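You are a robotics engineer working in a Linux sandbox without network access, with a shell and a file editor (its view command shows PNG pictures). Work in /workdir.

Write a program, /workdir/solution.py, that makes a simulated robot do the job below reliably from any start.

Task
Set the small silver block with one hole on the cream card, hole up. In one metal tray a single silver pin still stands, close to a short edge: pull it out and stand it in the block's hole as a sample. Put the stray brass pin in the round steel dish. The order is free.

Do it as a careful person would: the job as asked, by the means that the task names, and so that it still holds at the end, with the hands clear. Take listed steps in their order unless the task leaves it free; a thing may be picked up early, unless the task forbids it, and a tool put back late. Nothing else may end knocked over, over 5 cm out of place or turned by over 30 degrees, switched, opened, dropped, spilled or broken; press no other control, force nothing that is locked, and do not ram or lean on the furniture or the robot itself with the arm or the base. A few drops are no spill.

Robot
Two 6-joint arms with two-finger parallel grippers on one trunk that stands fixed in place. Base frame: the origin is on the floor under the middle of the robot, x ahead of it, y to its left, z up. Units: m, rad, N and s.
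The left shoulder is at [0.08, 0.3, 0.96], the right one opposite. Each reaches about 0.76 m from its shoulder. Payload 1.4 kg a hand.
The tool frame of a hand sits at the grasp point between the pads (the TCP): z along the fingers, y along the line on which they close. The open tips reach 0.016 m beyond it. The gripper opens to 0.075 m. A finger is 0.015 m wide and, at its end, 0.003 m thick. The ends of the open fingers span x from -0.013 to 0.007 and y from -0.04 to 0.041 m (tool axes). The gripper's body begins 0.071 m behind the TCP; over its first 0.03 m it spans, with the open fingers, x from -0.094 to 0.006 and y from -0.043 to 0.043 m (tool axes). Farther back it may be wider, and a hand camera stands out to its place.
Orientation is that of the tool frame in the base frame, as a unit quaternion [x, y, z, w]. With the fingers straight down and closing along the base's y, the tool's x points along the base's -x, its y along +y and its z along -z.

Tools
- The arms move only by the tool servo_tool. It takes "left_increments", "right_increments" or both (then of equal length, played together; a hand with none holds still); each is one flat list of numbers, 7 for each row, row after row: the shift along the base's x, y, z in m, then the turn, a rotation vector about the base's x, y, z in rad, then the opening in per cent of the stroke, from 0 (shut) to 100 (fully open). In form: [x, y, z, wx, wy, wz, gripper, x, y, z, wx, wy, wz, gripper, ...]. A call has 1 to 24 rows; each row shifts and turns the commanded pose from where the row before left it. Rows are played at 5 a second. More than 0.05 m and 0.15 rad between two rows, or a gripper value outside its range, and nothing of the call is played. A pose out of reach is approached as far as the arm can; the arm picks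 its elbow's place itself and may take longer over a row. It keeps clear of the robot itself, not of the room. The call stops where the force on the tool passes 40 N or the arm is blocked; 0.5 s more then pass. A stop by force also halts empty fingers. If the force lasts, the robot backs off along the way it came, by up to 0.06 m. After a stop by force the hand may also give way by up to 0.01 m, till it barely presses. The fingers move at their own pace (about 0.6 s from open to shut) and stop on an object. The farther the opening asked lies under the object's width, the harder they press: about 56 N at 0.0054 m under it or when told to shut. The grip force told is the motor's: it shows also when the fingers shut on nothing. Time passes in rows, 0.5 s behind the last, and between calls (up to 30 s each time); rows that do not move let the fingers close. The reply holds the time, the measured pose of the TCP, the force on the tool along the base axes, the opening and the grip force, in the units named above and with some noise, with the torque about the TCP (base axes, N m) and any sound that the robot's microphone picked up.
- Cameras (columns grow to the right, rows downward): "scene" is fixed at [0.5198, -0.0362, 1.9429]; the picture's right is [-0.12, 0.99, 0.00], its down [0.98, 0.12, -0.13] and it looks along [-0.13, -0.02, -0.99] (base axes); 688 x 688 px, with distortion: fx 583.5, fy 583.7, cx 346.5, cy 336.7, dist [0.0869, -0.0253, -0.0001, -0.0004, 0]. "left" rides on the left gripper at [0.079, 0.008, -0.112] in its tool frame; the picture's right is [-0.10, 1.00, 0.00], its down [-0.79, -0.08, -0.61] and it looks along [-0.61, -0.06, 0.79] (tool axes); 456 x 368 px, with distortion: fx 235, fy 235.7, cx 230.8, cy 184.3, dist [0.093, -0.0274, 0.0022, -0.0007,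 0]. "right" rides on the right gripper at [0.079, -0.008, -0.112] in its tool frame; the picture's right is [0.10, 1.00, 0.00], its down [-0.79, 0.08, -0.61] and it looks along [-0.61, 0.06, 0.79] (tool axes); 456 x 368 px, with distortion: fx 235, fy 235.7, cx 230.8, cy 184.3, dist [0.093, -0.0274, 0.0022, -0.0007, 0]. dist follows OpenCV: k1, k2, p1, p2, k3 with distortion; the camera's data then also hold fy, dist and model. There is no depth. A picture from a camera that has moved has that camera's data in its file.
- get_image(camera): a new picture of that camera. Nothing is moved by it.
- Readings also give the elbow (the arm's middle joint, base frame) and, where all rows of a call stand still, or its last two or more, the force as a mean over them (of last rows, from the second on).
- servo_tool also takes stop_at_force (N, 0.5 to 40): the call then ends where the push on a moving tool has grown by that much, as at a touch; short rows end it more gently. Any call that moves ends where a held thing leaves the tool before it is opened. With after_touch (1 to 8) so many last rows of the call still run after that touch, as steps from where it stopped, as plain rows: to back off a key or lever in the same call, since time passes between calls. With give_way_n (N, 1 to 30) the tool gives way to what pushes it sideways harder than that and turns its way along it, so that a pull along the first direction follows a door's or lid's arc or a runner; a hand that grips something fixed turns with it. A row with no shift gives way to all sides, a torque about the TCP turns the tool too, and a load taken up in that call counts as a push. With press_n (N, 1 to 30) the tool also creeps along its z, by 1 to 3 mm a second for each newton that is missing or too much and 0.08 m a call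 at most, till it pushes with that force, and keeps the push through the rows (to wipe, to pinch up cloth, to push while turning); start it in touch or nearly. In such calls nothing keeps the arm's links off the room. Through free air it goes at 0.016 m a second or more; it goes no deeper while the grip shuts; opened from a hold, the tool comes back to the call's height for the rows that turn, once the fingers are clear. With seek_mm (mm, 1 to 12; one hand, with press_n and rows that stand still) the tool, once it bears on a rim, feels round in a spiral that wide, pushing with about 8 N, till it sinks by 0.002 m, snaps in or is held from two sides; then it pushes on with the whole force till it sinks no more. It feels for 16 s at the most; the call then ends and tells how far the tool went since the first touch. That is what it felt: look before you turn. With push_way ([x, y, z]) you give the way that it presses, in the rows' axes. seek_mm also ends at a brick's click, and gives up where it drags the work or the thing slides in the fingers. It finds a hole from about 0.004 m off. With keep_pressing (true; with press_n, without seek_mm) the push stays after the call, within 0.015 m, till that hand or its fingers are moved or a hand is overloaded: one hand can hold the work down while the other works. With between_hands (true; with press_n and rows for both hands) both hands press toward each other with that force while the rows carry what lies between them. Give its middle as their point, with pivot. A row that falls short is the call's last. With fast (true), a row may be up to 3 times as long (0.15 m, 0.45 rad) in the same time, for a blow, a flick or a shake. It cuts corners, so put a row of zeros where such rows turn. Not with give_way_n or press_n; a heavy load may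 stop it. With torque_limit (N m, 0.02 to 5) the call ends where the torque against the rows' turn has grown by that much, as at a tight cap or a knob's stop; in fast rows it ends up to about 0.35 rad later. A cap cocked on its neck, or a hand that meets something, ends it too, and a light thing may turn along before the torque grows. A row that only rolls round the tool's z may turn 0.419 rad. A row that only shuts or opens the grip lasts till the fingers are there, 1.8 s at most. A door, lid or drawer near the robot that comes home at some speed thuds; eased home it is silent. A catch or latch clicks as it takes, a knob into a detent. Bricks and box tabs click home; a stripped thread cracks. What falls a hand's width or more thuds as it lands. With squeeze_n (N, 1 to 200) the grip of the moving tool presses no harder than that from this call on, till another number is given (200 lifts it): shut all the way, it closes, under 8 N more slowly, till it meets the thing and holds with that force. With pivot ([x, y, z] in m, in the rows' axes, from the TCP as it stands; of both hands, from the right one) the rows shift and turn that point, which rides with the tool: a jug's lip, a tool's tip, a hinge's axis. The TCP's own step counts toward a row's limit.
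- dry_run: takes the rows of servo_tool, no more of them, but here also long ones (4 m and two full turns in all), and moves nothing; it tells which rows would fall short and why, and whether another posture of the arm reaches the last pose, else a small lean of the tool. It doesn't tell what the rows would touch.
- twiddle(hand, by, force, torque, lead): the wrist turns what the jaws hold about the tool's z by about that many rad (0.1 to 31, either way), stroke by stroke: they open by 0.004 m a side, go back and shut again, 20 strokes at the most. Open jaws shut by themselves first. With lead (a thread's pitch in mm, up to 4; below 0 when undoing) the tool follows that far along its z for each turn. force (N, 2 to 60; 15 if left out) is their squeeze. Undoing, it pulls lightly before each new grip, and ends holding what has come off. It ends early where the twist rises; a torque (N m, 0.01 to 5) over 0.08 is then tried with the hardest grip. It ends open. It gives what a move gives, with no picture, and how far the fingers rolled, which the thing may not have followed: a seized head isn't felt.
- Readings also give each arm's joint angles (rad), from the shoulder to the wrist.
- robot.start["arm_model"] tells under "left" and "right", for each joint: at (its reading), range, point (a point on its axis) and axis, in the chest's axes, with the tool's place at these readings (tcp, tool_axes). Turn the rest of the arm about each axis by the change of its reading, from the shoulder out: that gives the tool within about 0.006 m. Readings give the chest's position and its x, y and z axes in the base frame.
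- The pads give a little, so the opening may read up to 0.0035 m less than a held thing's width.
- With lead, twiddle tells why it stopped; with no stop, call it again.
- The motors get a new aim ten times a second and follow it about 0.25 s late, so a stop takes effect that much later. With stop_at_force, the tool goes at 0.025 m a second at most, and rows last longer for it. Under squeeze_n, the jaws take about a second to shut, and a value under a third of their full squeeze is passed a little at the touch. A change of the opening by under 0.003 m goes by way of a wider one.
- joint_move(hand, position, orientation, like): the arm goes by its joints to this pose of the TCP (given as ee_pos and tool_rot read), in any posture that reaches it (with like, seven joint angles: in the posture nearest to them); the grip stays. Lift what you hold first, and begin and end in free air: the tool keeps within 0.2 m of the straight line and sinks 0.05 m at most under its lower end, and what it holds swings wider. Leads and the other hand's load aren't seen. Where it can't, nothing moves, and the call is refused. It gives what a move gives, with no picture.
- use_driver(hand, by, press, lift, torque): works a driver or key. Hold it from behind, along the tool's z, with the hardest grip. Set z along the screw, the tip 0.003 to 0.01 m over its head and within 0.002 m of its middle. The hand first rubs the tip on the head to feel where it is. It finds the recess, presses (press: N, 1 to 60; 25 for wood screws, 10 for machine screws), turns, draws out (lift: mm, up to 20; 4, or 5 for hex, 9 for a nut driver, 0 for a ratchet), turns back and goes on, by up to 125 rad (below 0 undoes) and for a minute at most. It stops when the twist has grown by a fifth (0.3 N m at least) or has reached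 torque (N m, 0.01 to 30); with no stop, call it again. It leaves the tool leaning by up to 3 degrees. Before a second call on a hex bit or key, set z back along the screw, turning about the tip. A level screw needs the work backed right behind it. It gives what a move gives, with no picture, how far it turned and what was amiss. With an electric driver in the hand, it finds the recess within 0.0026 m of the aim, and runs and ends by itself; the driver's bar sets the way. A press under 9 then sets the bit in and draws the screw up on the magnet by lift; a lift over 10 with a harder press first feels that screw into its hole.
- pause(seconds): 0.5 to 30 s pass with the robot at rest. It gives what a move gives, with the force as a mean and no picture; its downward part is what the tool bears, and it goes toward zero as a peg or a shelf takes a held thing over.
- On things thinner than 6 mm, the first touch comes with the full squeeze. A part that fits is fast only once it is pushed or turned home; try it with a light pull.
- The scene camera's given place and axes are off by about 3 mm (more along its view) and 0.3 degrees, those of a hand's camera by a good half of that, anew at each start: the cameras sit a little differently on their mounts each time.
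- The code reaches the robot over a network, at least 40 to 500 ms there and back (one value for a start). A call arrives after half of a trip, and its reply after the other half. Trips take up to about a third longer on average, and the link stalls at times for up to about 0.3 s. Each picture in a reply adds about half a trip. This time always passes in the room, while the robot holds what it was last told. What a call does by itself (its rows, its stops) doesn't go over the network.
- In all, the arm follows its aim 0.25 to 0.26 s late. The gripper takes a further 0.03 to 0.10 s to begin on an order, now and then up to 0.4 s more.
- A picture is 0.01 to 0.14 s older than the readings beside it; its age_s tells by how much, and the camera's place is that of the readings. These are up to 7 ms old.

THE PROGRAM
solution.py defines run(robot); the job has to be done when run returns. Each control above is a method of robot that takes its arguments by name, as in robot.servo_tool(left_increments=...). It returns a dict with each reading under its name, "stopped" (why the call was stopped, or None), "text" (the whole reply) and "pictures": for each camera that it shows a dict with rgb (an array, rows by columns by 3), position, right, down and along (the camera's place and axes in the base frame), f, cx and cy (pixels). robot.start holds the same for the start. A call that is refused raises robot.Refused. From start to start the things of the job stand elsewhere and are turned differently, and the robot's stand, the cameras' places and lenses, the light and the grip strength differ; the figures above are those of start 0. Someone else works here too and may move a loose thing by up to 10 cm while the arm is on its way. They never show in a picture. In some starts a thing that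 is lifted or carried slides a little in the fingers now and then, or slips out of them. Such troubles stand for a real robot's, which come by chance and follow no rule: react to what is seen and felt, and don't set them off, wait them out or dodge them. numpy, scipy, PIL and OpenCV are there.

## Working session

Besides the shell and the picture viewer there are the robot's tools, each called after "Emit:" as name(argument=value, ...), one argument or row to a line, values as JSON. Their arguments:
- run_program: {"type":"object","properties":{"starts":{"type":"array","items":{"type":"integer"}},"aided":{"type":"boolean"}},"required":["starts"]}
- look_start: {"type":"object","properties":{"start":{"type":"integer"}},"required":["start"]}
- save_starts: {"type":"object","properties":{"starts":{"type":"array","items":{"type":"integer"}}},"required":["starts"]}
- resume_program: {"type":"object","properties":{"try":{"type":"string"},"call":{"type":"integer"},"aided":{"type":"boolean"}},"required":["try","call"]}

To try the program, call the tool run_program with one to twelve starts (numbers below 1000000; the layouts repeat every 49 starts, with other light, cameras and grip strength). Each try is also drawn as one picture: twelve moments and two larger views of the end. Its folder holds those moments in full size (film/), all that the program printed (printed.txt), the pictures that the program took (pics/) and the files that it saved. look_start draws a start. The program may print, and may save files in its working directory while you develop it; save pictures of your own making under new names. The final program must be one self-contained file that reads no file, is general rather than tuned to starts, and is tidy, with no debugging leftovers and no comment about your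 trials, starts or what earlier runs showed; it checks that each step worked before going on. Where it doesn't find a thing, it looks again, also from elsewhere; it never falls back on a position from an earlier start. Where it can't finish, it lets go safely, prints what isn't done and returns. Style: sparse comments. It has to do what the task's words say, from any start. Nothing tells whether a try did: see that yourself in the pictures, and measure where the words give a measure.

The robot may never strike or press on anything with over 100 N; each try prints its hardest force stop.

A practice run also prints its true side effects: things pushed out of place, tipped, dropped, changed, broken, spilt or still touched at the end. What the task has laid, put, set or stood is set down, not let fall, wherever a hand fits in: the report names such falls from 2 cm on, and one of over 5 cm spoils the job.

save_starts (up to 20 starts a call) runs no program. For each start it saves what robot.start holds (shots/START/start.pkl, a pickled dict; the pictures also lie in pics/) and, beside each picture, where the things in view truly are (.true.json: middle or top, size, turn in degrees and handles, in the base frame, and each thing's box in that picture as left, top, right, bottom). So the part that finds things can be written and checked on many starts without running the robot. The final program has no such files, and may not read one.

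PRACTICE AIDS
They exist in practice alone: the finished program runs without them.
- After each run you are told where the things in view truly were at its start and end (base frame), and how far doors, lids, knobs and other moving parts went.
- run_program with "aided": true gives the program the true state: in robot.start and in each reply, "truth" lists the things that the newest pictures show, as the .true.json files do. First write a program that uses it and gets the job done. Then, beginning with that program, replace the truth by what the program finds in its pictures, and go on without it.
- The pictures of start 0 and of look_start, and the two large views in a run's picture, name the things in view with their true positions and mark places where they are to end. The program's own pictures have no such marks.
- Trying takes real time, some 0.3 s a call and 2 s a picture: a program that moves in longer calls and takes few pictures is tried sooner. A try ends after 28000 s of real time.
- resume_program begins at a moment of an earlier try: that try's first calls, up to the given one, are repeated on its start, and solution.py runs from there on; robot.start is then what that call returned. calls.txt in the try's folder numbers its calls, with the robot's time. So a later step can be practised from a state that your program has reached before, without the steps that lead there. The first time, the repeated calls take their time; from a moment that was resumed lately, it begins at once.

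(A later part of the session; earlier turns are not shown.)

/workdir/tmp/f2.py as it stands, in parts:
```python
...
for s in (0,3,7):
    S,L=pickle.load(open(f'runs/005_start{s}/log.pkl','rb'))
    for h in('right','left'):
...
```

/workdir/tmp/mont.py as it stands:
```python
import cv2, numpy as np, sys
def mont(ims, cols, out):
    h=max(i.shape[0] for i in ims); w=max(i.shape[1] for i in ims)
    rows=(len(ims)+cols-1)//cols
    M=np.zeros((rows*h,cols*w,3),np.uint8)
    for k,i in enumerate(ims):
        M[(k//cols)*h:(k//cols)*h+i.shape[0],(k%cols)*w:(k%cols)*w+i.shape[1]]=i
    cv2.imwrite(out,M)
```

View /workdir/tmp/m.png

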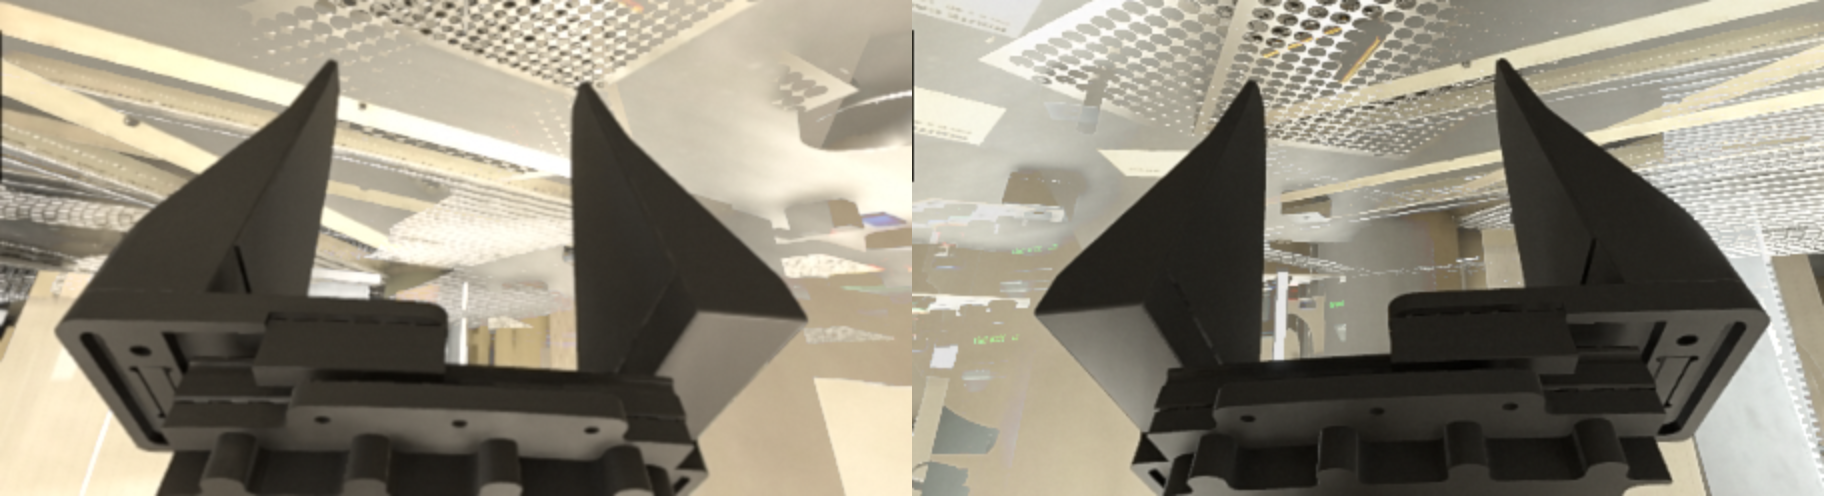

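```bash
cd /workdir; mkdir -p src; cat > src/a_base.py <<'E'
"""Stands the silver pin in the block, sets the block on the card, and puts the brass pin in the dish."""
import copy
from dataclasses import dataclass

import cv2
import numpy as np
from scipy import ndimage
from scipy.optimize import least_squares, minimize
from scipy.spatial import cKDTree
from scipy.spatial.transform import Rotation

DEG = np.pi / 180
UP = np.array([0.0, 0.0, 1.0])

BENCH = 0.900
TRAY_TOP = BENCH + 0.019
TRAY_SIZE = np.array([0.142, 0.192])
GRID = np.array([15, 20])
PITCH = 0.0087
BLOCK_TOP = BENCH + 0.024
BLOCK_SIZE = np.array([0.050, 0.040])
HOLE_RADIUS = 0.0035
HOLE_DEPTH = 0.020
CARD_SIZE = np.array([0.105, 0.074])
DISH_RADIUS = 0.044
DISH_RIM = BENCH + 0.035
DISH_FLOOR = BENCH + 0.004
PIN_RADIUS = 0.003
PIN_LENGTH = 0.040
PIN_PROUD = 0.024

STROKE = 0.075
FINGERTIPS = np.array([[0.005, -0.0385, 0.016], [0.005, 0.0385, 0.016]])


class Trouble(Exception):
    """A step did not work out."""


# ---------------------------------------------------------------- geometry

def rot(vector):
    return cv2.Rodrigues(np.asarray(vector, float))[0]


def rotvec(R):
    return Rotation.from_matrix(R).as_rotvec()


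def norm(a):
    return np.linalg.norm(a, axis=-1)


def wrap(angle, period=2 * np.pi):
    return (angle + period / 2) % period - period / 2


def heading(yaw):
    return np.array([np.cos(yaw), np.sin(yaw), 0.0])


def at_height(xy, z):
    xy = np.asarray(xy, float)[..., :2]
    return np.concatenate([xy, np.broadcast_to(z, xy.shape[:-1])[..., None]], -1)


def tool_axes(yaw, tilt):
    """Jaws closing level and across `yaw`, fingers swung out from straight down by `tilt`."""
    return rot(UP * yaw) @ rot([0, -tilt, 0]) @ np.diag([-1.0, 1.0, -1.0])


@dataclass
class Thing:
    place: np.ndarray
    yaw: float = 0.0

    def world(self, local):
        return self.place + at_height(local, 0.0) @ rot(UP * self.yaw).T

    def local(self, points):
        return (at_height(points, 0.0) - self.place) @ rot(UP * self.yaw)[:, :2]


# ---------------------------------------------------------------- pictures

def blur(image, sigma):
    return cv2.GaussianBlur(image, (0, 0), sigma)


def sample(image, uv):
    return ndimage.map_coordinates(image, [uv[..., 1], uv[..., 0]], order=1, mode="nearest")


def peaks(score, floor, size):
    """Local maxima as sub-pixel (row, column), strongest first, and their values."""
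    top = (score == cv2.dilate(score, np.ones((size, size)))) & (score > floor)
    top[[0, -1]] = top[:, [0, -1]] = False
    i, j = np.nonzero(top)
    mid = score[i, j]
    shift = [0.5 * (a - b) / (a + b - 2 * mid - 1e-9)
             for a, b in ((score[i - 1, j], score[i + 1, j]), (score[i, j - 1], score[i, j + 1]))]
    order = np.argsort(-mid)
    return np.c_[i + shift[0], j + shift[1]][order], mid[order]


class View:
    """One picture with the pose of its camera."""

    def __init__(self, picture):
        self.rgb = np.asarray(picture["rgb"], np.float32)
        self.shade = np.log(self.rgb.mean(2) + 12)
        self.p = np.array(picture["position"], float)
        axes = np.array([picture["right"], picture["down"], picture["along"]])
        self.R = Rotation.from_matrix(axes.T).as_matrix()
        self.focal = np.array([picture["f"], picture.get("fy", picture["f"])])
        self.centre = np.array([picture["cx"], picture["cy"]])
        self.dist = np.array(picture.get("dist", np.zeros(5)), float)
        self.free = np.pad(np.ones(np.array(self.shade.shape) - 4, np.float32), 2)

    def distort(self, xy):
        k1, k2, p1, p2, k3 = self.dist
        x, y = np.moveaxis(np.clip(xy, -1.3, 1.3), -1, 0)
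        r = np.minimum(x * x + y * y, 2.0)
        skew = np.stack([2 * p1 * x * y + p2 * (r + 2 * x * x), p1 * (r + 2 * y * y) + 2 * p2 * x * y], -1)
        return xy * (1 + r * (k1 + r * (k2 + r * k3)))[..., None] + skew

    def project(self, points):
        c = (np.asarray(points) - self.p) @ self.R
        return self.distort(c[..., :2] / np.maximum(c[..., 2:], 1e-4)) * self.focal + self.centre

    def ray(self, uv):
        xy = seen = (np.asarray(uv) - self.centre) / self.focal
        for _ in range(8):
            xy = xy + seen - self.distort(xy)
        way = at_height(xy, 1.0) @ self.R.T
        return way / norm(way)[..., None]

    def locate(self, uv, z):
        way = self.ray(uv)
        return self.p + way * ((z - self.p[2]) / np.minimum(way[..., 2], -1e-3))[..., None]

    def shows(self, points):
        return sample(self.free, self.project(np.atleast_2d(points))) > 0.99


class Plan:
    """A view redrawn from straight above on a level plane; rows run along x, columns along y."""

    def __init__(self, view, centre, half, step):
        count = (np.broadcast_to(half, 2) / step).astype(int)
        self.view, self.step, self.z = view, step, centre[2]
        self.origin = np.asarray(centre[:2]) - count * step
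        self.points = self.world(np.stack(np.indices(2 * count + 1), -1))
        self.uv = view.project(self.points).astype(np.float32)
        self.shade = self.redraw(view.shade)
        self.free = self.redraw(view.free) > 0.99

    def redraw(self, image):
        return cv2.remap(image, self.uv, None, cv2.INTER_CUBIC, borderMode=cv2.BORDER_REPLICATE)

    def world(self, cells):
        return at_height(self.origin + np.asarray(cells) * self.step, self.z)

    def dark_spots(self, floor):
        """Places of dark spots of a pin hole's size, and their contrast."""
        score = blur(self.shade, 0.0035 / self.step) - blur(self.shade, 0.0018 / self.step)
        size = int(0.002 / self.step) * 2 + 1
        score[cv2.erode(self.free.astype(np.uint8), np.ones((2 * size - 1,) * 2)) == 0] = 0
        cells, contrast = peaks(score, floor, size)
        return self.world(cells), contrast


E
cat > src/b_tray.py <<'E'
# ---------------------------------------------------------------- the tray

TRAY_HOLES = (np.stack(np.indices(GRID), -1) - (GRID - 1) / 2) * PITCH


def warp(H, cells):
    q = at_height(cells, 1.0) @ H.T
    return q[..., :2] / q[..., 2:]


def grow_lattice(spots, yaw):
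    """The largest hole lattice among the spots: its cells, their spots and the map between both."""
    best = np.zeros((0, 2), int), np.zeros((0, 2)), np.eye(3)
    if len(spots) < 30:
        return best
    tree = cKDTree(spots)
    axes = rot(UP * yaw)[:2, :2].T * PITCH
    steps = [(spots[tree.query(spots + a)[1]] - spots[tree.query(spots - a)[1]]) / 2 for a in axes]
    misfit = sum(tree.query(spots + i * steps[0] + j * steps[1])[0] for i in (-1, 0, 1) for j in (-1, 0, 1))
    misfit += sum(norm(step - a) > 0.35 * PITCH for step, a in zip(steps, axes))
    for seed in np.argsort(misfit)[:5]:
        H = np.array([[*steps[0][seed], 0], [*steps[1][seed], 0], [*spots[seed], 1]]).T
        for reach in (1, 2, 3, 4, 6, 8, 11, 15, 20, 20):
            cells = np.mgrid[-reach:reach + 1, -reach:reach + 1].reshape(2, -1).T
            gap, index = tree.query(np.nan_to_num(warp(H, cells)))
            cells, hits = cells[gap < 0.17 * PITCH], spots[index[gap < 0.17 * PITCH]]
            if len(cells) < 7 or misfit[seed] > 1:
                break
            if reach < 3:
                H[:2] = np.linalg.lstsq(at_height(cells, 1.0), hits, rcond=None)[0].T
            else:
                H = cv2.findHomography(cells.astype(float), hits)[0]
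            if H is None:
                break
            if len(cells) >= len(best[0]):
                best = cells, hits, H.copy()
    return best


def match_tray(spots, guess):
    """Pairs spots with the tray's holes; tells also whether the grid's edges left no doubt."""
    cells, hits, H = grow_lattice(spots[:, :2], guess.yaw)
    if len(cells) < 60:
        return None
    filled = np.zeros((81, 81), np.float32)
    filled[tuple((cells + 40).T)] = 1
    count = cv2.matchTemplate(filled, np.ones(GRID, np.float32), cv2.TM_CCORR)
    corners = np.stack(np.indices(count.shape), -1).reshape(-1, 2) - 40
    away = norm(warp(H, corners + (GRID - 1) / 2) - guess.place[:2])
    cells = cells - corners[np.argmax(count.ravel() - 1.5 * np.minimum(away / PITCH, 4))]
    inside = ((cells >= 0) & (cells < GRID)).all(1)
    second, first = np.sort(count.ravel())[-2:]
    return TRAY_HOLES[tuple(cells[inside].T)], at_height(hits[inside], TRAY_TOP), first - second > 2.5


def fit_thing(local, points):
    a, b = local - local.mean(0), points[:, :2] - points[:, :2].mean(0)
    yaw = np.arctan2(np.sum(a[:, 0] * b[:, 1] - a[:, 1] * b[:, 0]), np.sum(a * b))
    return Thing(points.mean(0) - rot(UP * yaw) @ at_height(local.mean(0), 0.0), yaw)


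def fit_camera(view, points, uv):
    """The view with its camera put where it sees the points at these pixels."""
    fitted = copy.copy(view)

    def misfit(x):
        fitted.p, fitted.R = view.p + 0.01 * x[:3], rot(0.05 * x[3:]) @ view.R
        return (fitted.project(points) - uv).ravel()

    misfit(least_squares(misfit, np.zeros(6), loss="soft_l1", f_scale=0.3).x)
    return fitted


E
cat > src/d_arm.py <<'E'
# ---------------------------------------------------------------- the arms

class Chain:
    """Kinematics of one arm, from the model that the robot gives."""

    def __init__(self, start, hand):
        model, chest = start["arm_model"][hand], np.array(start["chest position"])
        self.used = [i for i, axis in enumerate(model["axis"]) if np.any(axis)]
        self.home = np.array(model["at"])[self.used]
        self.limits = np.array(model["range"])[self.used]
        self.points = np.array(model["point"])[self.used] + chest
        axes = np.array(model["axis"])[self.used]
        self.axes = axes / norm(axes)[:, None]
        self.tcp = np.array(model["tcp"]) + chest
        self.R = Rotation.from_matrix(np.array(model["tool_axes"]).T).as_matrix()
        upper, fore = np.diff(self.points[1:4], axis=0)
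        self.straight = self.home[2] - np.arccos(upper @ fore / norm(upper) / norm(fore))

    def forward(self, q):
        R, shift, axes, points = np.eye(3), np.zeros(3), np.empty((6, 3)), np.empty((6, 3))
        for i, (axis, point, angle) in enumerate(zip(self.axes, self.points, q - self.home)):
            axes[i], points[i] = R @ axis, R @ point + shift
            R = R @ rot(axis * angle)
            shift = points[i] - R @ point
        return R @ self.tcp + shift, R @ self.R, axes, points

    def pose(self, q):
        return self.forward(q)[:2]

    def inverse(self, p, R, q):
        q = np.array(q, float)
        for _ in range(20):
            p0, R0, axes, points = self.forward(q)
            error = np.r_[p - p0, rotvec(R @ R0.T)]
            if np.abs(error).max() < 1e-5:
                return q
            J = np.vstack([np.cross(axes, p0 - points).T, axes.T])
            change = np.linalg.solve(J.T @ J + 1e-7 * np.eye(6), J.T @ error)
            q += change * min(1.0, 0.5 / np.abs(change).max())
            q[2] = max(q[2], self.straight + 0.04)
        return None

    def allows(self, q, margin=0.02, bend=0.15):
        return (q is not None and q[2] > self.straight + bend
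                and np.all((q > self.limits[:, 0] + margin) & (q < self.limits[:, 1] - margin)))


class Arm:
    """One arm. Its poses are true ones: readings corrected by what its camera has seen."""

    # Expected size of the errors in the joints' zeros, the arm's foot and the camera's axes.
    SPREAD = np.r_[np.array([0.7, 0.7, 0.7, 3, 2.5, 2.5]) * DEG, 0.01, 0.006, 0.01, [0.2 * DEG] * 3]

    def __init__(self, robot, hand):
        self.robot, self.hand, self.reply = robot, hand, robot.start
        self.chain = Chain(robot.start, hand)
        self.aim = self.chain.home.copy()
        self.grip = 100.0
        view = View(robot.start["pictures"][hand])
        self.mount_R = self.chain.R.T @ view.R
        self.mount_told = self.chain.R.T @ (view.p - self.chain.tcp)
        self.mount = self.mount_told.copy()
        self.errors, self.drift = np.zeros(12), np.zeros(3)
        self.sightings = []
        self.brightest = None

    def read(self, name):
        return np.array(self.reply[f"{self.hand}_{name}"], float)

    def joints_at(self, p, R):
        coarse = self.read("joint angles")[self.chain.used]
        fine = self.chain.inverse(p, R, coarse)
        return coarse if fine is None else fine

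    def joints(self):
        return self.joints_at(self.read("ee_pos"), Rotation.from_quat(self.read("tool_rot")).as_matrix())

    def pose(self, q=None):
        p, R = self.chain.pose((self.joints() if q is None else q) + self.errors[:6])
        return p + self.errors[6:9] + self.drift, R

    def solve(self, p, R, **margins):
        q = self.chain.inverse(p - self.errors[6:9] - self.drift, R, self.aim)
        q = None if q is None else q - self.errors[:6]
        return q if self.chain.allows(q, **margins) else None

    def bearing(self, place):
        away = place - self.chain.points[0]
        return np.arctan2(away[1], away[0])

    def look(self):
        view = View(self.robot.get_image(camera=self.hand)["pictures"][self.hand])
        R = view.R @ self.mount_R.T
        view.joints = self.joints_at(view.p - R @ self.mount_told, R)
        if self.read("opening") > STROKE - 0.001:
            self.brightest = view.shade if self.brightest is None else np.maximum(self.brightest, view.shade)
        return self.posed(view)

    def posed(self, view):
        p, R = self.pose(view.joints)
        view.p, view.R = p + R @ self.mount, R @ rot(self.errors[9:]) @ self.mount_R
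        return view

    def tool_of(self, view):
        R = view.R @ (rot(self.errors[9:]) @ self.mount_R).T
        return view.p - R @ self.mount, R

    def calibrate(self, view):
        """Fits the arm's errors to all views whose true pose is known, this one included."""
        self.sightings = [s for s in self.sightings if np.abs(s[0] - view.joints).max() > 0.05][-7:]
        self.sightings.append((view.joints, view.p, view.R))
        self.drift = np.zeros(3)

        def misfit(x):
            self.errors, rows = x * self.SPREAD, [x]
            for q, seen_p, seen_R in self.sightings:
                p, R = self.pose(q)
                rows.append(rotvec(seen_R @ (R @ rot(self.errors[9:]) @ self.mount_R).T) / (0.15 * DEG))
                rows.append((seen_p - p - R @ self.mount) / 0.0008)
            return np.concatenate(rows)

        self.drift = 0.0008 * misfit(least_squares(misfit, self.errors / self.SPREAD, max_nfev=4).x)[-3:]

    def seat_camera(self, view):
        """Finds the camera's true place on the hand from where it sees the open fingertips."""
        own = copy.copy(view)
        own.p, own.R = self.mount_told, self.mount_R
        tips = [find_fingertip(self.brightest, uv) for uv in own.project(FINGERTIPS)]
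        if any(tip is None for tip in tips):
            return False

        def misfit(x):
            own.p = self.mount_told + 0.002 * x
            return np.r_[(own.project(FINGERTIPS) - tips).ravel() / 0.3, x]

        self.mount = self.mount_told + 0.002 * least_squares(misfit, np.zeros(3)).x
        return True

    def play(self, path, **options):
        """Commands the postures one after another; tells why the arm stopped, if it did."""
        for first in range(0, len(path), 24):
            rows, (p, R) = [], self.chain.pose(self.aim)
            for q in path[first:first + 24]:
                next_p, next_R = self.chain.pose(q)
                rows += [*(next_p - p), *rotvec(next_R @ R.T), self.grip]
                p, R = next_p, next_R
            options[f"{self.hand}_increments"] = [float(x) for x in rows]
            self.reply = self.robot.servo_tool(**options)
            self.aim = np.array(q)
            stopped = self.reply["stopped"] or ("out of reach" if "out of reach" in self.reply["text"] else None)
            if stopped:
                self.aim = self.joints()
                return stopped
        return None

    def line(self, p, R, step):
        """Postures along the straight way to a pose, or along the joints' way where that is barred."""
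        goal = self.solve(p, R)
        if goal is None:
            raise Trouble("a place is out of reach")
        p0, R0 = self.pose(self.aim)
        turn = rotvec(R @ R0.T)
        count = int(max(norm(p - p0) / step, norm(turn) / 0.1, np.abs(goal - self.aim).max() / 0.13)) + 1
        parts = np.arange(1, count + 1) / count
        path = [self.solve(p0 + s * (p - p0), rot(s * turn) @ R0) for s in parts]
        if any(q is None for q in path):
            return list(np.linspace(self.aim, goal, 3 * count // 2 + 2)[1:])
        return path

    def move(self, p, R, step=0.025, **options):
        return self.play(self.line(p, R, step), **options)

    def jaws(self, width, **options):
        self.grip = float(np.clip(100 * width / STROKE, 0, 100))
        self.play([self.aim] * 2, **options)
        return float(self.read("opening"))


def find_fingertip(shade, near):
    """The point of a dark finger that rises from below in the picture."""
    zoom, size = 4, np.array([30, 32])
    corner = np.round(near).astype(int) - [15, 14]
    patch = np.exp(shade[corner[1]:corner[1] + size[1], corner[0]:corner[0] + size[0]])
    patch = cv2.resize(patch, None, fx=zoom, fy=zoom, interpolation=cv2.INTER_CUBIC)
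    dark, light = np.percentile(patch[-6 * zoom:], 15), np.percentile(patch[:12 * zoom], 30)
    labels, count = ndimage.label(patch < (dark + light) / 2)
    if light < 1.4 * dark or not labels[-1].any():
        return None
    rows, columns = np.nonzero(labels == np.argmax(np.bincount(labels[-1])[1:]) + 1)
    if rows.min() == 0:
        return None
    tip = np.array([columns[rows < rows.min() + 3 * zoom].mean(), rows.min()])
    return corner + (tip + 0.5) / zoom - 0.5


E
cat > src/z_shim.py <<'E'


import pickle as _pickle
_LOG = []
class _Rec:
    def __init__(s, r): s._r = r; s.start = r.start; s.Refused = r.Refused
    def __getattr__(s, n):
        f = getattr(s._r, n)
        def g(**kw):
            r = f(**kw); _LOG.append((n, kw, r)); return r
        return g
def note(*a):
    print(f"[{len(_LOG)}]", *[np.round(x, 4) if isinstance(x, (np.ndarray, float)) else x for x in a], file=_notes, flush=True)
_run = run
def run(robot):
    global _notes
    _notes = open('notes.txt', 'w')
    np.set_printoptions(precision=4, suppress=True, linewidth=200)
    try: _run(_Rec(robot))
    finally: _pickle.dump((robot.start, _LOG), open('log.pkl', 'wb')); _notes.close()
E
cat > tmp/exp1.py <<'E'
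def fix(arm,tray):
    view=arm.look()
    m=match_tray(Plan(view,tray.place,0.15,0.0006).dark_spots(0.04)[0],tray)
    if m is None: note('no tray'); return view
    v=fit_camera(view,tray.world(m[0]),view.project(m[1])); arm.calibrate(v)
    note('fix',len(m[0]),m[2],(v.p-view.p)*1e3)
    return v
def reach(arm,p,yaw,tilt):
    while arm.solve(p,tool_axes(yaw,tilt),margin=.05,bend=.35) is None and tilt<1: tilt+=2*DEG
    return tool_axes(yaw,tilt)
def run(robot):
    T={t['name']:t for t in robot.start['truth']}
    tray=Thing(at_height(np.array(T['brass pin']['centre'])+[0.02,-0.03,0],TRAY_TOP))
    pin=tray.world(TRAY_HOLES[3,1]); blk=at_height(T['sample stand']['centre'],BLOCK_TOP)
    A,B=Arm(robot,'right'),Arm(robot,'left')
    for a in (A,B): a.move(at_height(a.pose()[0],1.02),tool_axes(0,10*DEG))
    for a,s in ((B,1),(A,-1)):
        for d,t in(([-.03,.05*s,.09],20),([-.04,.07*s,.06],25)):
            p=tray.place+d; a.move(p,reach(a,p,a.bearing(p),t*DEG)); v=fix(a,tray)
        note('seat',a.seat_camera(v),(a.mount-a.mount_told)*1e3); a.calibrate(v)
        if a is B:
            p=pin+[-.02,.12,.065]; B.move(p,reach(B,p,-80*DEG,35*DEG)); qb=B.aim
            B.move(p+[-.05,.15,.03],tool_axes(-40*DEG,30*DEG))
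    G=np.array([-0.002,0,0.008])
    R=reach(A,pin+UP*0.06,A.bearing(pin),30*DEG); goal=pin+UP*0.017-R@G
    A.grip=40; A.move(goal+UP*0.025,R); fix(A,tray); A.move(goal,R,0.005)
    for i in range(6):
        v=fix(A,tray); e=goal-A.tool_of(v)[0]; note('err',e*1e3,rotvec(R@A.tool_of(v)[1].T)/DEG)
        if np.abs(e).max()<0.0008: break
        A.move(A.pose(A.aim)[0]+0.8*e,R,0.002)
    B.move(*B.pose(qb)); fix(B,tray)
    note('open',A.jaws(0),A.read('finger_force')); fix(A,tray); fix(B,tray)
    note(A.move(A.pose(A.aim)[0]+UP*0.03,R,0.003),A.read('opening'),A.read('wrist_force')); fix(A,tray); fix(B,tray)
    B.move(B.pose()[0]+[-.05,.15,.03],tool_axes(-40*DEG,30*DEG))
    R2=rot(UP*(A.bearing(blk)-A.bearing(pin)))@R
    foot=R.T@(pin-UP*0.016-goal)
    A.move(blk+UP*0.015-R2@foot,R2); A.look(); robot.get_image(camera='scene')
    p0=A.pose(A.aim)[0]
    for ax in range(3):
        for k in [1,2,3,4,5,6,5,4,3,2,1,0,-1,-2,-3,-2,-1,0]:
            A.move(p0+np.eye(3)[ax]*k*0.001,R2); note('step',ax,k,((A.pose()[0]-p0)*1e3).round(1),((A.joints()-A.aim)*1e3).round(0),A.read('wrist_force'))
    A.move(blk+UP*0.006-R2@foot,R2); A.look()
    note(A.move(blk-UP*0.010-R2@foot,R2,0.001,stop_at_force=6)); A.look(); note(A.reply['text'])
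E
cat src/a_base.py src/b_tray.py src/d_arm.py tmp/exp1.py src/z_shim.py > solution.py
```

```text
(no output)
```

Emit:
run_program(
  starts=[7],
  aided=true,
)

```text
start 7: the program ran to its end; ended at 92 s after 97 calls; force stops 0; side effects: done pin is still touched; picture: runs/006_start7/film.png
truly, at the start (base frame, m): sample stand middle [0.507, -0.226, 0.912], turned 172.0 degrees; route card middle [0.426, -0.112, 0.9], turned 124.0 degrees; marked pin middle [0.476, -0.004, 0.923], turned -131.0 degrees; sample stand hole top [0.507, -0.226, 0.904], turned 172.0 degrees; brass pin middle [0.491, 0.1, 0.922], turned 0.0 degrees; steel dish middle [0.518, 0.313, 0.918], turned 131.0 degrees; oily pin middle [0.507, 0.304, 0.907], turned -136.0 degrees; oily pin middle [0.529, 0.323, 0.907], turned -142.0 degrees; outfeed pin tray middle [0.511, 0.07, 0.909], turned -90.0 degrees
truly, at the end (base frame, m): sample stand middle [0.507, -0.226, 0.912], turned 172.0 degrees; route card middle [0.426, -0.112, 0.9], turned 124.0 degrees; marked pin middle [0.505, -0.225, 0.95], turned -158.0 degrees; sample stand hole top [0.507, -0.226, 0.904], turned 172.0 degrees; brass pin middle [0.491, 0.1, 0.922], turned 0.0 degrees; steel dish middle [0.518, 0.313, 0.918], turned 131.0 degrees; oily pin middle [0.507, 0.304, 0.907], turned -136.0 degrees; oily pin middle [0.529, 0.323, 0.907], turned -142.0 degrees; outfeed pin tray middle [0.511, 0.07, 0.909], turned -90.0 degrees; orange switch cable middle [0.813, -0.504, 1.069]
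```

```bash
cd /workdir; grep -v "^left\|^chest" runs/006_start7/notes.txt; cat > tmp/show.py <<'E'
import sys,pickle,glob; sys.path.insert(0,'/workdir/tmp')
from mont import *
# usage: show.py run first last [cols] [zoom] [x0 y0 x1 y1]
d=glob.glob(f'/workdir/runs/{sys.argv[1]}')[0]; S,L=pickle.load(open(d+'/log.pkl','rb'))
sel=None
if ',' in sys.argv[2]: sel=[int(x) for x in sys.argv[2].split(',') if x]; a,b=0,9999
else: a,b=int(sys.argv[2]),int(sys.argv[3])
cols=int(sys.argv[4]) if len(sys.argv)>4 else 3; z=float(sys.argv[5]) if len(sys.argv)>5 else 1
ims=[]
for i,(n,kw,r) in enumerate(L,1):
    if n=='get_image' and a<=i<=b and (sel is None or i in sel):
        c=kw['camera']; im=r['pictures'][c]['rgb'][...,::-1]
        if c=='scene':
            if sel is None: im=cv2.resize(im,(368,368),interpolation=cv2.INTER_AREA)
        else: im=im[::-1,::-1]
        if len(sys.argv)>6: x0,y0,x1,y1=map(int,sys.argv[6:10]); im=im[y0:y1,x0:x1]
        im=cv2.resize(np.ascontiguousarray(im),None,fx=z,fy=z,interpolation=cv2.INTER_CUBIC if z>=1 else cv2.INTER_AREA)
        cv2.putText(im,f'{i}{c[0]}',(3,16),0,.55,(0,255,255),2); ims.append(im)
mont(ims,cols,'/workdir/tmp/m.png')
E
python3 tmp/show.py 006_start7 17 100 4 2 120 120 340 300
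```

```text
[4] fix 278 True [ 7.155  10.5116  1.4207]
[6] fix 263 True [ 0.3465 -0.8976 -0.5029]
[6] seat True [-2.3027 -0.6819  2.4866]
[10] fix 290 True [ 1.7271 -1.6918 -0.2523]
[12] fix 282 True [-0.7527  1.8269  0.9251]
[12] seat True [-1.315   2.0952  0.6927]
[14] fix 246 True [-0.136  -0.1368 -0.01  ]
[16] fix 192 True [ 0.329  -0.3406  0.1459]
[16] err [2.0746 0.0433 4.0653] [ 0.7734 -0.7699 -0.4628]
[18] fix 195 True [ 0.0061  0.0285 -0.0236]
[18] err [1.9736 0.3471 4.0342] [ 0.7799 -0.7914 -0.4492]
[20] fix 218 True [-0.1583  0.1588  0.2703]
[20] err [-0.729  -0.5492 -4.3935] [ 0.3831 -0.2481 -0.3503]
[22] fix 223 True [-0.0409 -0.0393 -0.238 ]
[22] err [-0.6567 -0.0138 -2.1654] [ 0.4246 -0.3262 -0.3179]
[24] fix 210 True [0.0737 0.0811 0.2165]
[24] err [0.1356 0.6286 0.9024] [ 0.5766 -0.5496 -0.2785]
[26] fix 208 True [-0.1425  0.0604  0.0555]
[26] err [0.1815 0.6492 0.8965] [ 0.58   -0.5166 -0.2315]
[29] fix 283 True [1.7692 2.3869 0.4379]
[30] open 0.0048 51.1
[31] fix 214 True [ 0.1416 -0.0776  0.1243]
[32] fix 281 True [ 0.2922  0.3103 -0.1271]
[33] None 0.0048 [-5.  -3.7 -3.1]
[34] fix 270 True [-0.3221  0.1672 -0.28  ]
[35] fix 285 True [-0.1496 -0.0177 -0.107 ]
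[40] step 0 1 [-1.1 -0.1 -5. ] [ 1.  4. 10. -1.  0.  1.] [-0.6  0.8 -1.2]
[41] step 0 2 [-1.   0.  -4.9] [ 1.  0. 15. -2.  1.  2.] [-1.9 -0.6 -2.8]
[42] step 0 3 [ 0.1  0.  -3.5] [ 1. -3. 14. -2.  1.  2.] [-2.5 -0.1 -1.8]
[43] step 0 4 [ 1.6  0.1 -1. ] [ 2. -8. 15. -5.  2.  2.] [-5.9  0.2 -2. ]
[44] step 0 5 [3.1 0.5 0.8] [  2. -10.  12.  -5.  -0.   0.] [-4.5 -0.1 -1.8]
[45] step 0 6 [3.1 0.5 0.9] [  2. -14.  17.  -6.   0.   0.] [-4.9  0.6 -0.7]
[46] step 0 5 [3.2 0.5 0.9] [  2. -10.  11.  -4.  -0.   0.] [-3.9 -1.  -2.5]
[47] step 0 4 [3.2 0.6 1. ] [ 1. -6.  5. -2. -0. -0.] [-3.   0.5 -1.2]
[48] step 0 3 [3.1 0.7 1. ] [ 1. -2. -0. -1. -0. -0.] [-2.  -0.5 -0.2]
[49] step 0 2 [2.6 0.6 0.6] [ 1.  2. -5.  2. -1. -1.] [4.9 0.9 2.1]
[50] step 0 1 [ 2.2  0.4 -0.1] [ 0.  6. -8.  3. -1.  1.] [3.9 0.  1.9]
[51] step 0 0 [-0.6  0.2 -4. ] [ 1. 11. -3.  6.  0.  1.] [3.6 0.8 1.4]
[52] step 0 -1 [-1.8  0.7 -4.1] [ 1. 10. -1.  5. -2.  0.] [9.1 0.8 2.5]
[53] step 0 -2 [-2.8  0.2 -4.4] [ 1.  9.  0.  4. -0. -1.] [5.8 1.3 1.7]
[54] step 0 -3 [-3.1 -0.1 -3.7] [-0. 12. -6.  8. -0.  0.] [3.5 1.  1.1]
[55] step 0 -2 [-3.6 -0.4 -4.1] [-0.  6.  4.  4. -0.  0.] [1.6 0.8 0.4]
[56] step 0 -1 [-3.6 -0.1 -4.1] [ 1.  2.  9.  2. -0. -1.] [ 1.5  0.6 -0.1]
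[57] step 0 0 [-3.5 -0.3 -4.1] [ 1. -2. 14.  1.  0.  1.] [-0.3 -0.1 -0.8]
[58] step 1 1 [-3.5  0.  -4.1] [-1. -2. 15.  1. -1. -2.] [-0.5 -0.4 -1.2]
[59] step 1 2 [-3.7  1.  -3.8] [-2. -1. 12.  5. -4. -4.] [-2.  -0.3 -2.1]
[60] step 1 3 [-3.7  1.2 -3.7] [-4. -2. 12.  5. -5. -6.] [-1.4 -1.7 -1.9]
[61] step 1 4 [-3.7  1.7 -3.8] [-5. -2. 13.  4. -6. -7.] [-2.4  0.4 -1.7]
[62] step 1 5 [-4.   2.8 -3.9] [-5. -5. 18. -0. -5. -7.] [-2.5 -1.2 -2.6]
[63] step 1 6 [-3.1  3.5 -2.7] [-5. -6. 16. -1. -5. -6.] [-2.5 -0.5 -1.7]
[64] step 1 5 [-3.1  3.4 -2.6] [-3. -5. 15. -1. -4. -4.] [-2.3  0.1 -1.4]
[65] step 1 4 [-2.5  2.8 -2.2] [-3. -3. 10.  2. -3. -3.] [-1.2 -0.4 -1.4]
[66] step 1 3 [-2.4  2.4 -2.3] [-1. -2.  9.  2. -2. -0.] [-1.7  0.5 -2.2]
[67] step 1 2 [-2.5  1.9 -2.2] [ 0. -2.  9.  2. -1.  1.] [-1.4 -0.4 -0.8]
[68] step 1 1 [-2.2  1.3 -2.2] [ 1. -1.  7.  3. -1.  2.] [-1.6  0.8  0.1]
[69] step 1 0 [-2.2  1.3 -2.2] [3. 0. 6. 3. 0. 4.] [-0.6 -0.1 -1.1]
[70] step 1 -1 [-2.2  0.2 -2.1] [3. 0. 5. 3. 0. 4.] [-0.2 -0.7  0.1]
[71] step 1 -2 [-2.1 -0.8 -2.1] [ 4. -1.  7.  1.  3.  6.] [ 0.   0.3 -0.3]
[72] step 1 -3 [-2.  -1.2 -2. ] [ 5. -0.  6.  2.  4.  7.] [0.8 1.  0.4]
[73] step 1 -2 [-2.  -1.2 -2. ] [ 3. -1.  7.  1.  3.  5.] [ 1.1  0.5 -0.1]
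[74] step 1 -1 [-2.1 -1.  -2. ] [ 1. -2.  8.  1.  2.  3.] [1.4 0.8 0.5]
[75] step 1 0 [-2.1 -0.7 -2.1] [-1. -2.  9.  0.  1.  2.] [-0.3 -0.4 -0.5]
[76] step 2 1 [-2.1 -0.4 -2. ] [ 0. -2. 12. -3.  1.  2.] [-0.9  0.  -1.5]
[77] step 2 2 [-1.9 -1.1 -1.5] [-2. -2. 14. -5.  0.  1.] [ 2.2  1.  -0.9]
[78] step 2 3 [-1.9 -0.6 -1.5] [-0. -1. 17. -9.  1.  2.] [-1.8  0.6 -1.7]
[79] step 2 4 [-1.4 -0.4  0.5] [-0. -1. 14. -7.  1.  0.] [-6.2 -1.5 -4. ]
[80] step 2 5 [-1.6 -0.7  1.1] [ -1.  -4.  20. -13.   1.   2.] [ 1.4  1.  -1.3]
[81] step 2 6 [-1.6 -0.7  2.3] [-1. -2. 16. -9.  1.  2.] [-1.9 -0.5 -2.8]
[82] step 2 5 [-1.6 -0.4  2.4] [ 0. -2. 11. -4.  1.  2.] [-0.1 -0.1 -2. ]
[83] step 2 4 [-1.6 -0.6  2.4] [-0. -2.  7. -0.  1.  2.] [-0.4  0.  -0.3]
[84] step 2 3 [-1.5 -0.8  2.3] [-1. -2.  3.  4.  1.  1.] [1.8 0.1 0. ]
[85] step 2 2 [-1.5 -0.8  2.3] [-1. -1. -1.  8.  1.  1.] [1.5 0.9 0.9]
[86] step 2 1 [-1.8 -0.8  0.7] [-1. -3.  3.  5.  1.  1.] [-1.4  0.  -0.4]
[87] step 2 0 [-1.5 -1.   0.3] [-1. -2. -1.  8.  1.  1.] [3.3 0.3 1.2]
[88] step 2 -1 [-1.4 -1.1 -0.1] [-2. -1. -4. 10.  0.  1.] [2.6 1.5 2.6]
[89] step 2 -2 [-1.5 -0.7 -2. ] [-1. -1.  0.  6.  1.  2.] [2.9 0.6 2.6]
[90] step 2 -3 [-1.4 -0.9 -2.4] [-1. -1. -3.  9.  1.  1.] [2.4 0.7 1.4]
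[91] step 2 -2 [-1.4 -1.  -2.4] [-2. -1.  1.  5.  1.  1.] [2.4 1.2 2.2]
[92] step 2 -1 [-1.5 -0.6 -2.3] [-1. -1.  5.  1.  1.  2.] [0.8 0.4 0.5]
[93] step 2 0 [-1.7  0.2 -2.6] [ 2. -2. 11. -4.  2.  2.] [-2.2  0.1 -1.6]
[96] stopped in row 6 (right hand): the force on the tool changed by as much as was asked; the commanded pose now lies on the row's line, as far along as the tool got
[97] time: 91.9
right_ee_pos: [0.5022, -0.2257, 0.9663]
right_tool_rot: [-0.052, 0.965, 0.038, 0.255]
right_wrist_force: [-0.2, 0.8, 0.3]
right_moment: [0.01, 0.01, -0.01]
right_opening: 0.0048
right_finger_force: 51.1
right_joint angles: [0.152, 0.368, 0.0, 1.48, 0.773, 1.545, 0.051]
right_elbow: [0.1741, -0.2831, 1.2059]
right joints allow a turn about the tool's z of: [2.094, -2.094]
stopped in row 6 (right hand): the force on the tool changed by as much as was asked; the commanded pose now lies on the row's line, as far along as the tool got
```

View /workdir/tmp/m.png

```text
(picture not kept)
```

```bash
cd /workdir; cat > tmp/exp2.py <<'E'
import numpy as np
def run(robot):
    def tr():
        r=robot.get_image(camera='right'); T={t['name']:t for t in r['truth']}
        note('   truth',[(n,T[n]['centre'],T[n]['tilt'],T[n]['yaw']) for n in('marked pin','sample stand') if n in T])
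    def go(d,n=1,**kw):
        r=robot.servo_tool(right_increments=[*(np.array(d)/n*1e-3).tolist(),0,0,0,0]*n,**kw)
        note(d,kw,r['time'],r['right_ee_pos'],r['right_wrist_force'],r['right_opening'],[l for l in r['text'].split('\n') if not l.startswith(('time','left','right_','chest','right joints'))])
        return r
    for off in([0,0,0],[2.5,0,0],[-2.5,3,0],[-3,-5,0]):
        go(off); tr()
        go([0,0,0],10,press_n=5,push_way=[0,0,-1],seek_mm=5); tr()
        go([0,0,28],10); tr()
        go([0,0,-3],2)
E
cat tmp/exp2.py src/z_shim.py > solution.py
```

```text
(no output)
```

Emit:
resume_program(
  try="006_start7",
  call=96,
  aided=true,
)

```text
start 7: the program ran to its end; ended at 182 s after 28 calls; force stops 0; side effects: done pin is still touched; picture: runs/007_start7/film.png
truly, at the start (base frame, m): sample stand middle [0.507, -0.226, 0.912], turned 172.0 degrees; route card middle [0.426, -0.112, 0.9], turned 124.0 degrees; marked pin middle [0.476, -0.004, 0.923], turned -131.0 degrees; sample stand hole top [0.507, -0.226, 0.904], turned 172.0 degrees; brass pin middle [0.491, 0.1, 0.922], turned 0.0 degrees; steel dish middle [0.518, 0.313, 0.918], turned 131.0 degrees; oily pin middle [0.507, 0.304, 0.907], turned -136.0 degrees; oily pin middle [0.529, 0.323, 0.907], turned -142.0 degrees; outfeed pin tray middle [0.511, 0.07, 0.909], turned -90.0 degrees
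truly, at the end (base frame, m): sample stand middle [0.508, -0.226, 0.912], turned 171.0 degrees; route card middle [0.426, -0.112, 0.9], turned 124.0 degrees; marked pin middle [0.497, -0.224, 0.944], turned -158.0 degrees; sample stand hole top [0.508, -0.226, 0.904], turned 171.0 degrees; brass pin middle [0.491, 0.1, 0.922], turned 0.0 degrees; steel dish middle [0.518, 0.313, 0.918], turned 131.0 degrees; oily pin middle [0.507, 0.304, 0.907], turned -136.0 degrees; oily pin middle [0.529, 0.323, 0.907], turned -142.0 degrees; outfeed pin tray middle [0.511, 0.07, 0.909], turned -90.0 degrees; orange switch cable middle [0.813, -0.504, 1.069]
```

```bash
cd /workdir; d=$(ls -d runs/* | tail -1); echo $d; cat $d/notes.txt
```

```text
runs/007_start7
[1] [0, 0, 0] {} 92.7 [0.5023, -0.2258, 0.9664] [-0.4, -0.4, 0.3] 0.0048 []
[2]    truth [('marked pin', [0.505, -0.225, 0.95], 2, -158.0), ('sample stand', [0.507, -0.226, 0.912], 0, 172.0)]
[3] [0, 0, 0] {'press_n': 5, 'push_way': [0, 0, -1], 'seek_mm': 5} 110.8 [0.5065, -0.2241, 0.9573] [-7.0, -2.4, 9.3] 0.0048 ['the right tool went since the first touch: [0.0011, 0.001, -0.0005]']
[4]    truth [('marked pin', [0.511, -0.224, 0.944], 8, -159.0), ('sample stand', [0.507, -0.226, 0.912], 0, 172.0)]
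[5] [0, 0, 28] {} 113.7 [0.5031, -0.2222, 0.9592] [-4.1, -0.9, 0.5] 0.0048 []
[6]    truth [('marked pin', [0.507, -0.223, 0.944], 6, -158.0), ('sample stand', [0.507, -0.226, 0.912], 0, 172.0)]
[7] [0, 0, -3] {} 114.9 [0.5032, -0.2222, 0.959] [-1.4, 0.1, 4.0] 0.0048 []
[8] [2.5, 0, 0] {} 115.8 [0.5035, -0.2224, 0.9589] [-5.8, -0.3, 2.3] 0.0048 []
[9]    truth [('marked pin', [0.508, -0.222, 0.944], 5, -158.0), ('sample stand', [0.507, -0.226, 0.912], 0, 172.0)]
[10] [0, 0, 0] {'press_n': 5, 'push_way': [0, 0, -1], 'seek_mm': 5} 133.4 [0.5055, -0.2226, 0.9573] [-6.9, -0.5, 9.2] 0.0048 ['the right tool went since the first touch: [0.0016, 0.0009, -0.0004]']
[11]    truth [('marked pin', [0.51, -0.221, 0.944], 9, -158.0), ('sample stand', [0.508, -0.226, 0.912], 0, 172.0)]
[12] [0, 0, 28] {} 136.3 [0.5017, -0.2232, 0.9594] [-4.9, -0.2, 0.4] 0.0048 []
[13]    truth [('marked pin', [0.506, -0.222, 0.944], 6, -158.0), ('sample stand', [0.508, -0.226, 0.912], 0, 172.0)]
[14] [0, 0, -3] {} 137.5 [0.5017, -0.2229, 0.9593] [0.4, 0.4, 4.7] 0.0048 []
[15] [-2.5, 3, 0] {} 138.4 [0.5013, -0.2209, 0.9593] [3.4, -0.2, 5.9] 0.0048 []
[16]    truth [('marked pin', [0.506, -0.222, 0.944], 6, -158.0), ('sample stand', [0.508, -0.226, 0.912], 0, 172.0)]
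[17] [0, 0, 0] {'press_n': 5, 'push_way': [0, 0, -1], 'seek_mm': 5} 155.9 [0.5037, -0.2232, 0.9574] [-6.0, 0.2, 9.9] 0.0048 ['the right tool went since the first touch: [0.002, 0.0004, -0.0004]']
[18]    truth [('marked pin', [0.509, -0.221, 0.944], 9, -158.0), ('sample stand', [0.508, -0.226, 0.912], 0, 172.0)]
[19] [0, 0, 28] {} 158.7 [0.4981, -0.2248, 0.9592] [-5.7, -0.1, -1.0] 0.0048 []
[20]    truth [('marked pin', [0.501, -0.223, 0.944], 6, -158.0), ('sample stand', [0.508, -0.226, 0.912], 0, 171.0)]
[21] [0, 0, -3] {} 160.0 [0.497, -0.2249, 0.959] [-3.8, 0.7, 2.2] 0.0048 []
[22] [-3, -5, 0] {} 160.8 [0.497, -0.2259, 0.9594] [2.7, 1.8, 6.3] 0.0048 []
[23]    truth [('marked pin', [0.501, -0.223, 0.944], 6, -158.0), ('sample stand', [0.508, -0.226, 0.912], 0, 172.0)]
[24] [0, 0, 0] {'press_n': 5, 'push_way': [0, 0, -1], 'seek_mm': 5} 177.9 [0.4993, -0.224, 0.9573] [-7.2, -0.8, 9.2] 0.0048 ['the right tool went since the first touch: [0.0019, 0.0007, -0.0004]']
[25]    truth [('marked pin', [0.504, -0.223, 0.944], 9, -158.0), ('sample stand', [0.508, -0.226, 0.912], 0, 171.0)]
[26] [0, 0, 28] {} 180.8 [0.4929, -0.2256, 0.9594] [-3.9, 0.6, 0.7] 0.0048 []
[27]    truth [('marked pin', [0.497, -0.224, 0.944], 5, -158.0), ('sample stand', [0.508, -0.226, 0.912], 0, 171.0)]
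[28] [0, 0, -3] {} 182.0 [0.493, -0.2257, 0.9592] [-5.5, -1.1, 2.1] 0.0048 []
```

```bash
cd /workdir; python3 tmp/show.py 006_start7 34,38,95,97 0 4 6 200 175 255 270; cp tmp/m.png tmp/a.png; python3 tmp/show.py 007_start7 4,6,20,25 0 4 6 200 175 255 270; python3 -c "
import cv2,numpy as np
cv2.imwrite('tmp/m.png',np.vstack([cv2.imread('tmp/a.png'),cv2.imread('tmp/m.png')]))"
```

```text
(no output)
```

View /workdir/tmp/m.png

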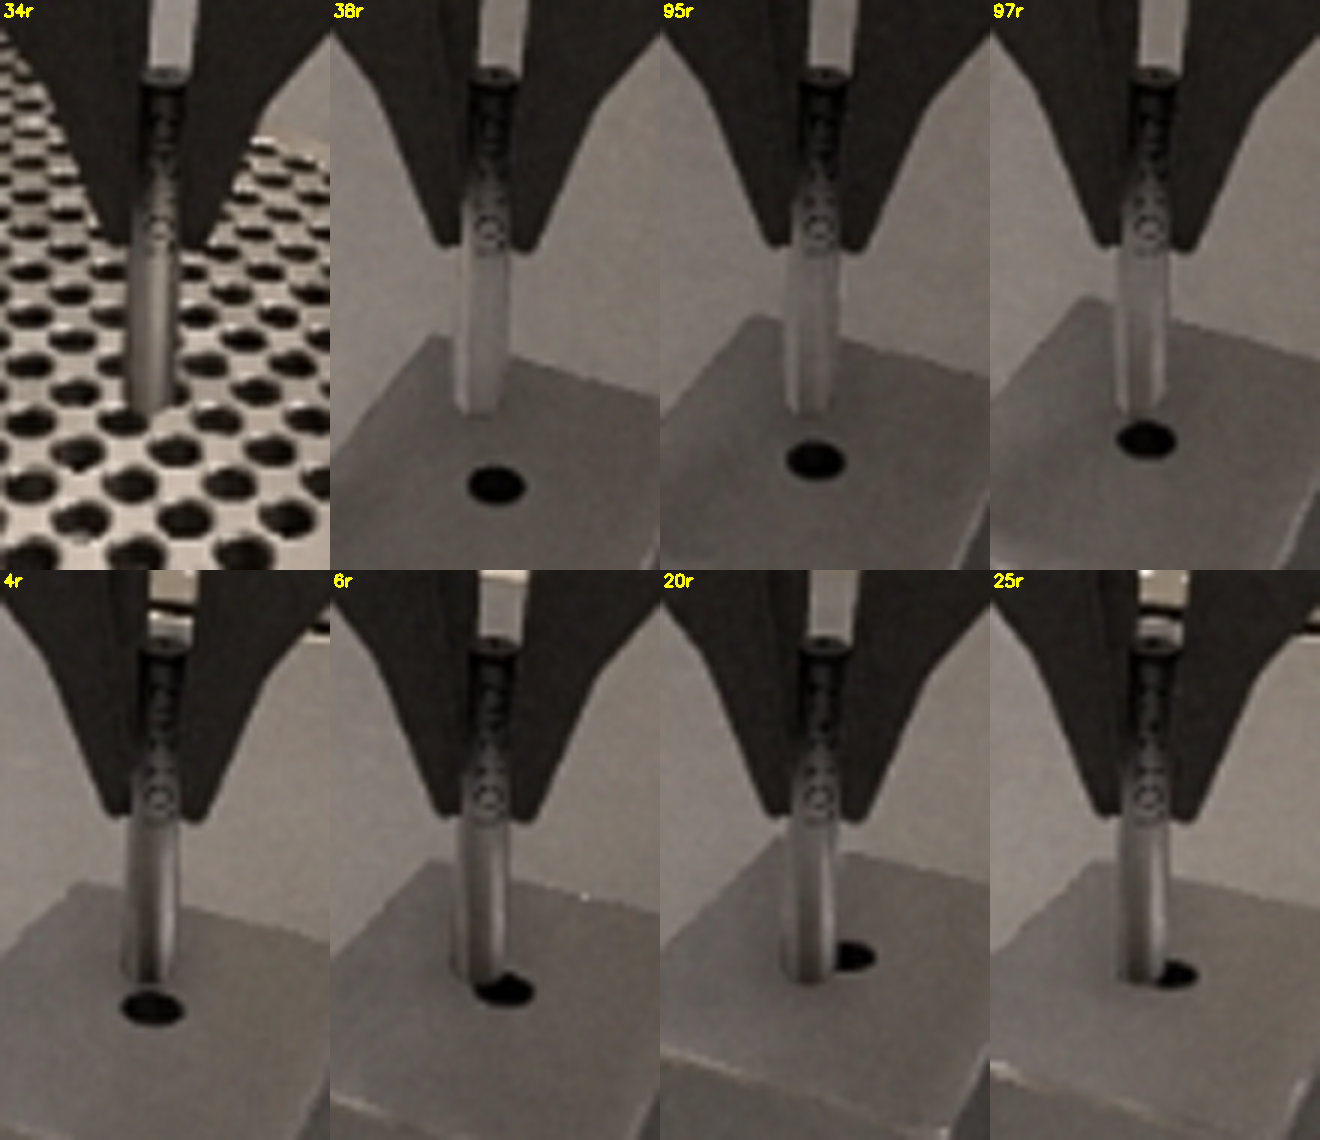

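```bash
cd /workdir; cat > tmp/exp3.py <<'E'
def run(robot):
    A=Arm(robot,'right'); A.move(at_height(A.pose()[0],1.02),tool_axes(0,10*DEG))
    rng=np.random.default_rng(0)
    for x,tilt in((0.50,30),(0.60,30)):
        p0=np.array([x,-0.3,0.97]); R=tool_axes(0,tilt*DEG); A.move(p0,R)
        note('posture',A.aim/DEG)
        D=np.array([6,12,-14,8,6,6])*1e-3
        for name in('plain','again','dith1','dith2','dith3'):
            E=[];Q=[]
            for i in range(9):
                p=p0+rng.normal(0,0.001,3); q=A.solve(p,R)
                if name=='plain': path=[q]
                if name=='again': path=[q-3*D,q-3*D,q-2*D,q-D,q]
                if name=='dith1': path=[q+D*a*(-1)**k for k,a in enumerate(np.linspace(2,0,10))]
                if name=='dith2': path=[q+D*a*(-1)**k for k,a in enumerate(np.linspace(1.6,0,9)) for _ in(0,1)]
                if name=='dith3': path=[q+D*a*(-1)**k for k,a in enumerate(np.linspace(2,0,20))]
                A.play(path); E.append((A.pose()[0]-p)*1e3); Q.append((A.joints()-q)*1e3)
            note(name,np.mean(E,0).round(2),np.std(E,0).round(2),np.mean(Q,0).round(1),np.std(Q,0).round(1))
E
cat src/a_base.py src/b_tray.py src/d_arm.py tmp/exp3.py src/z_shim.py > solution.py
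```

```text
(no output)
```

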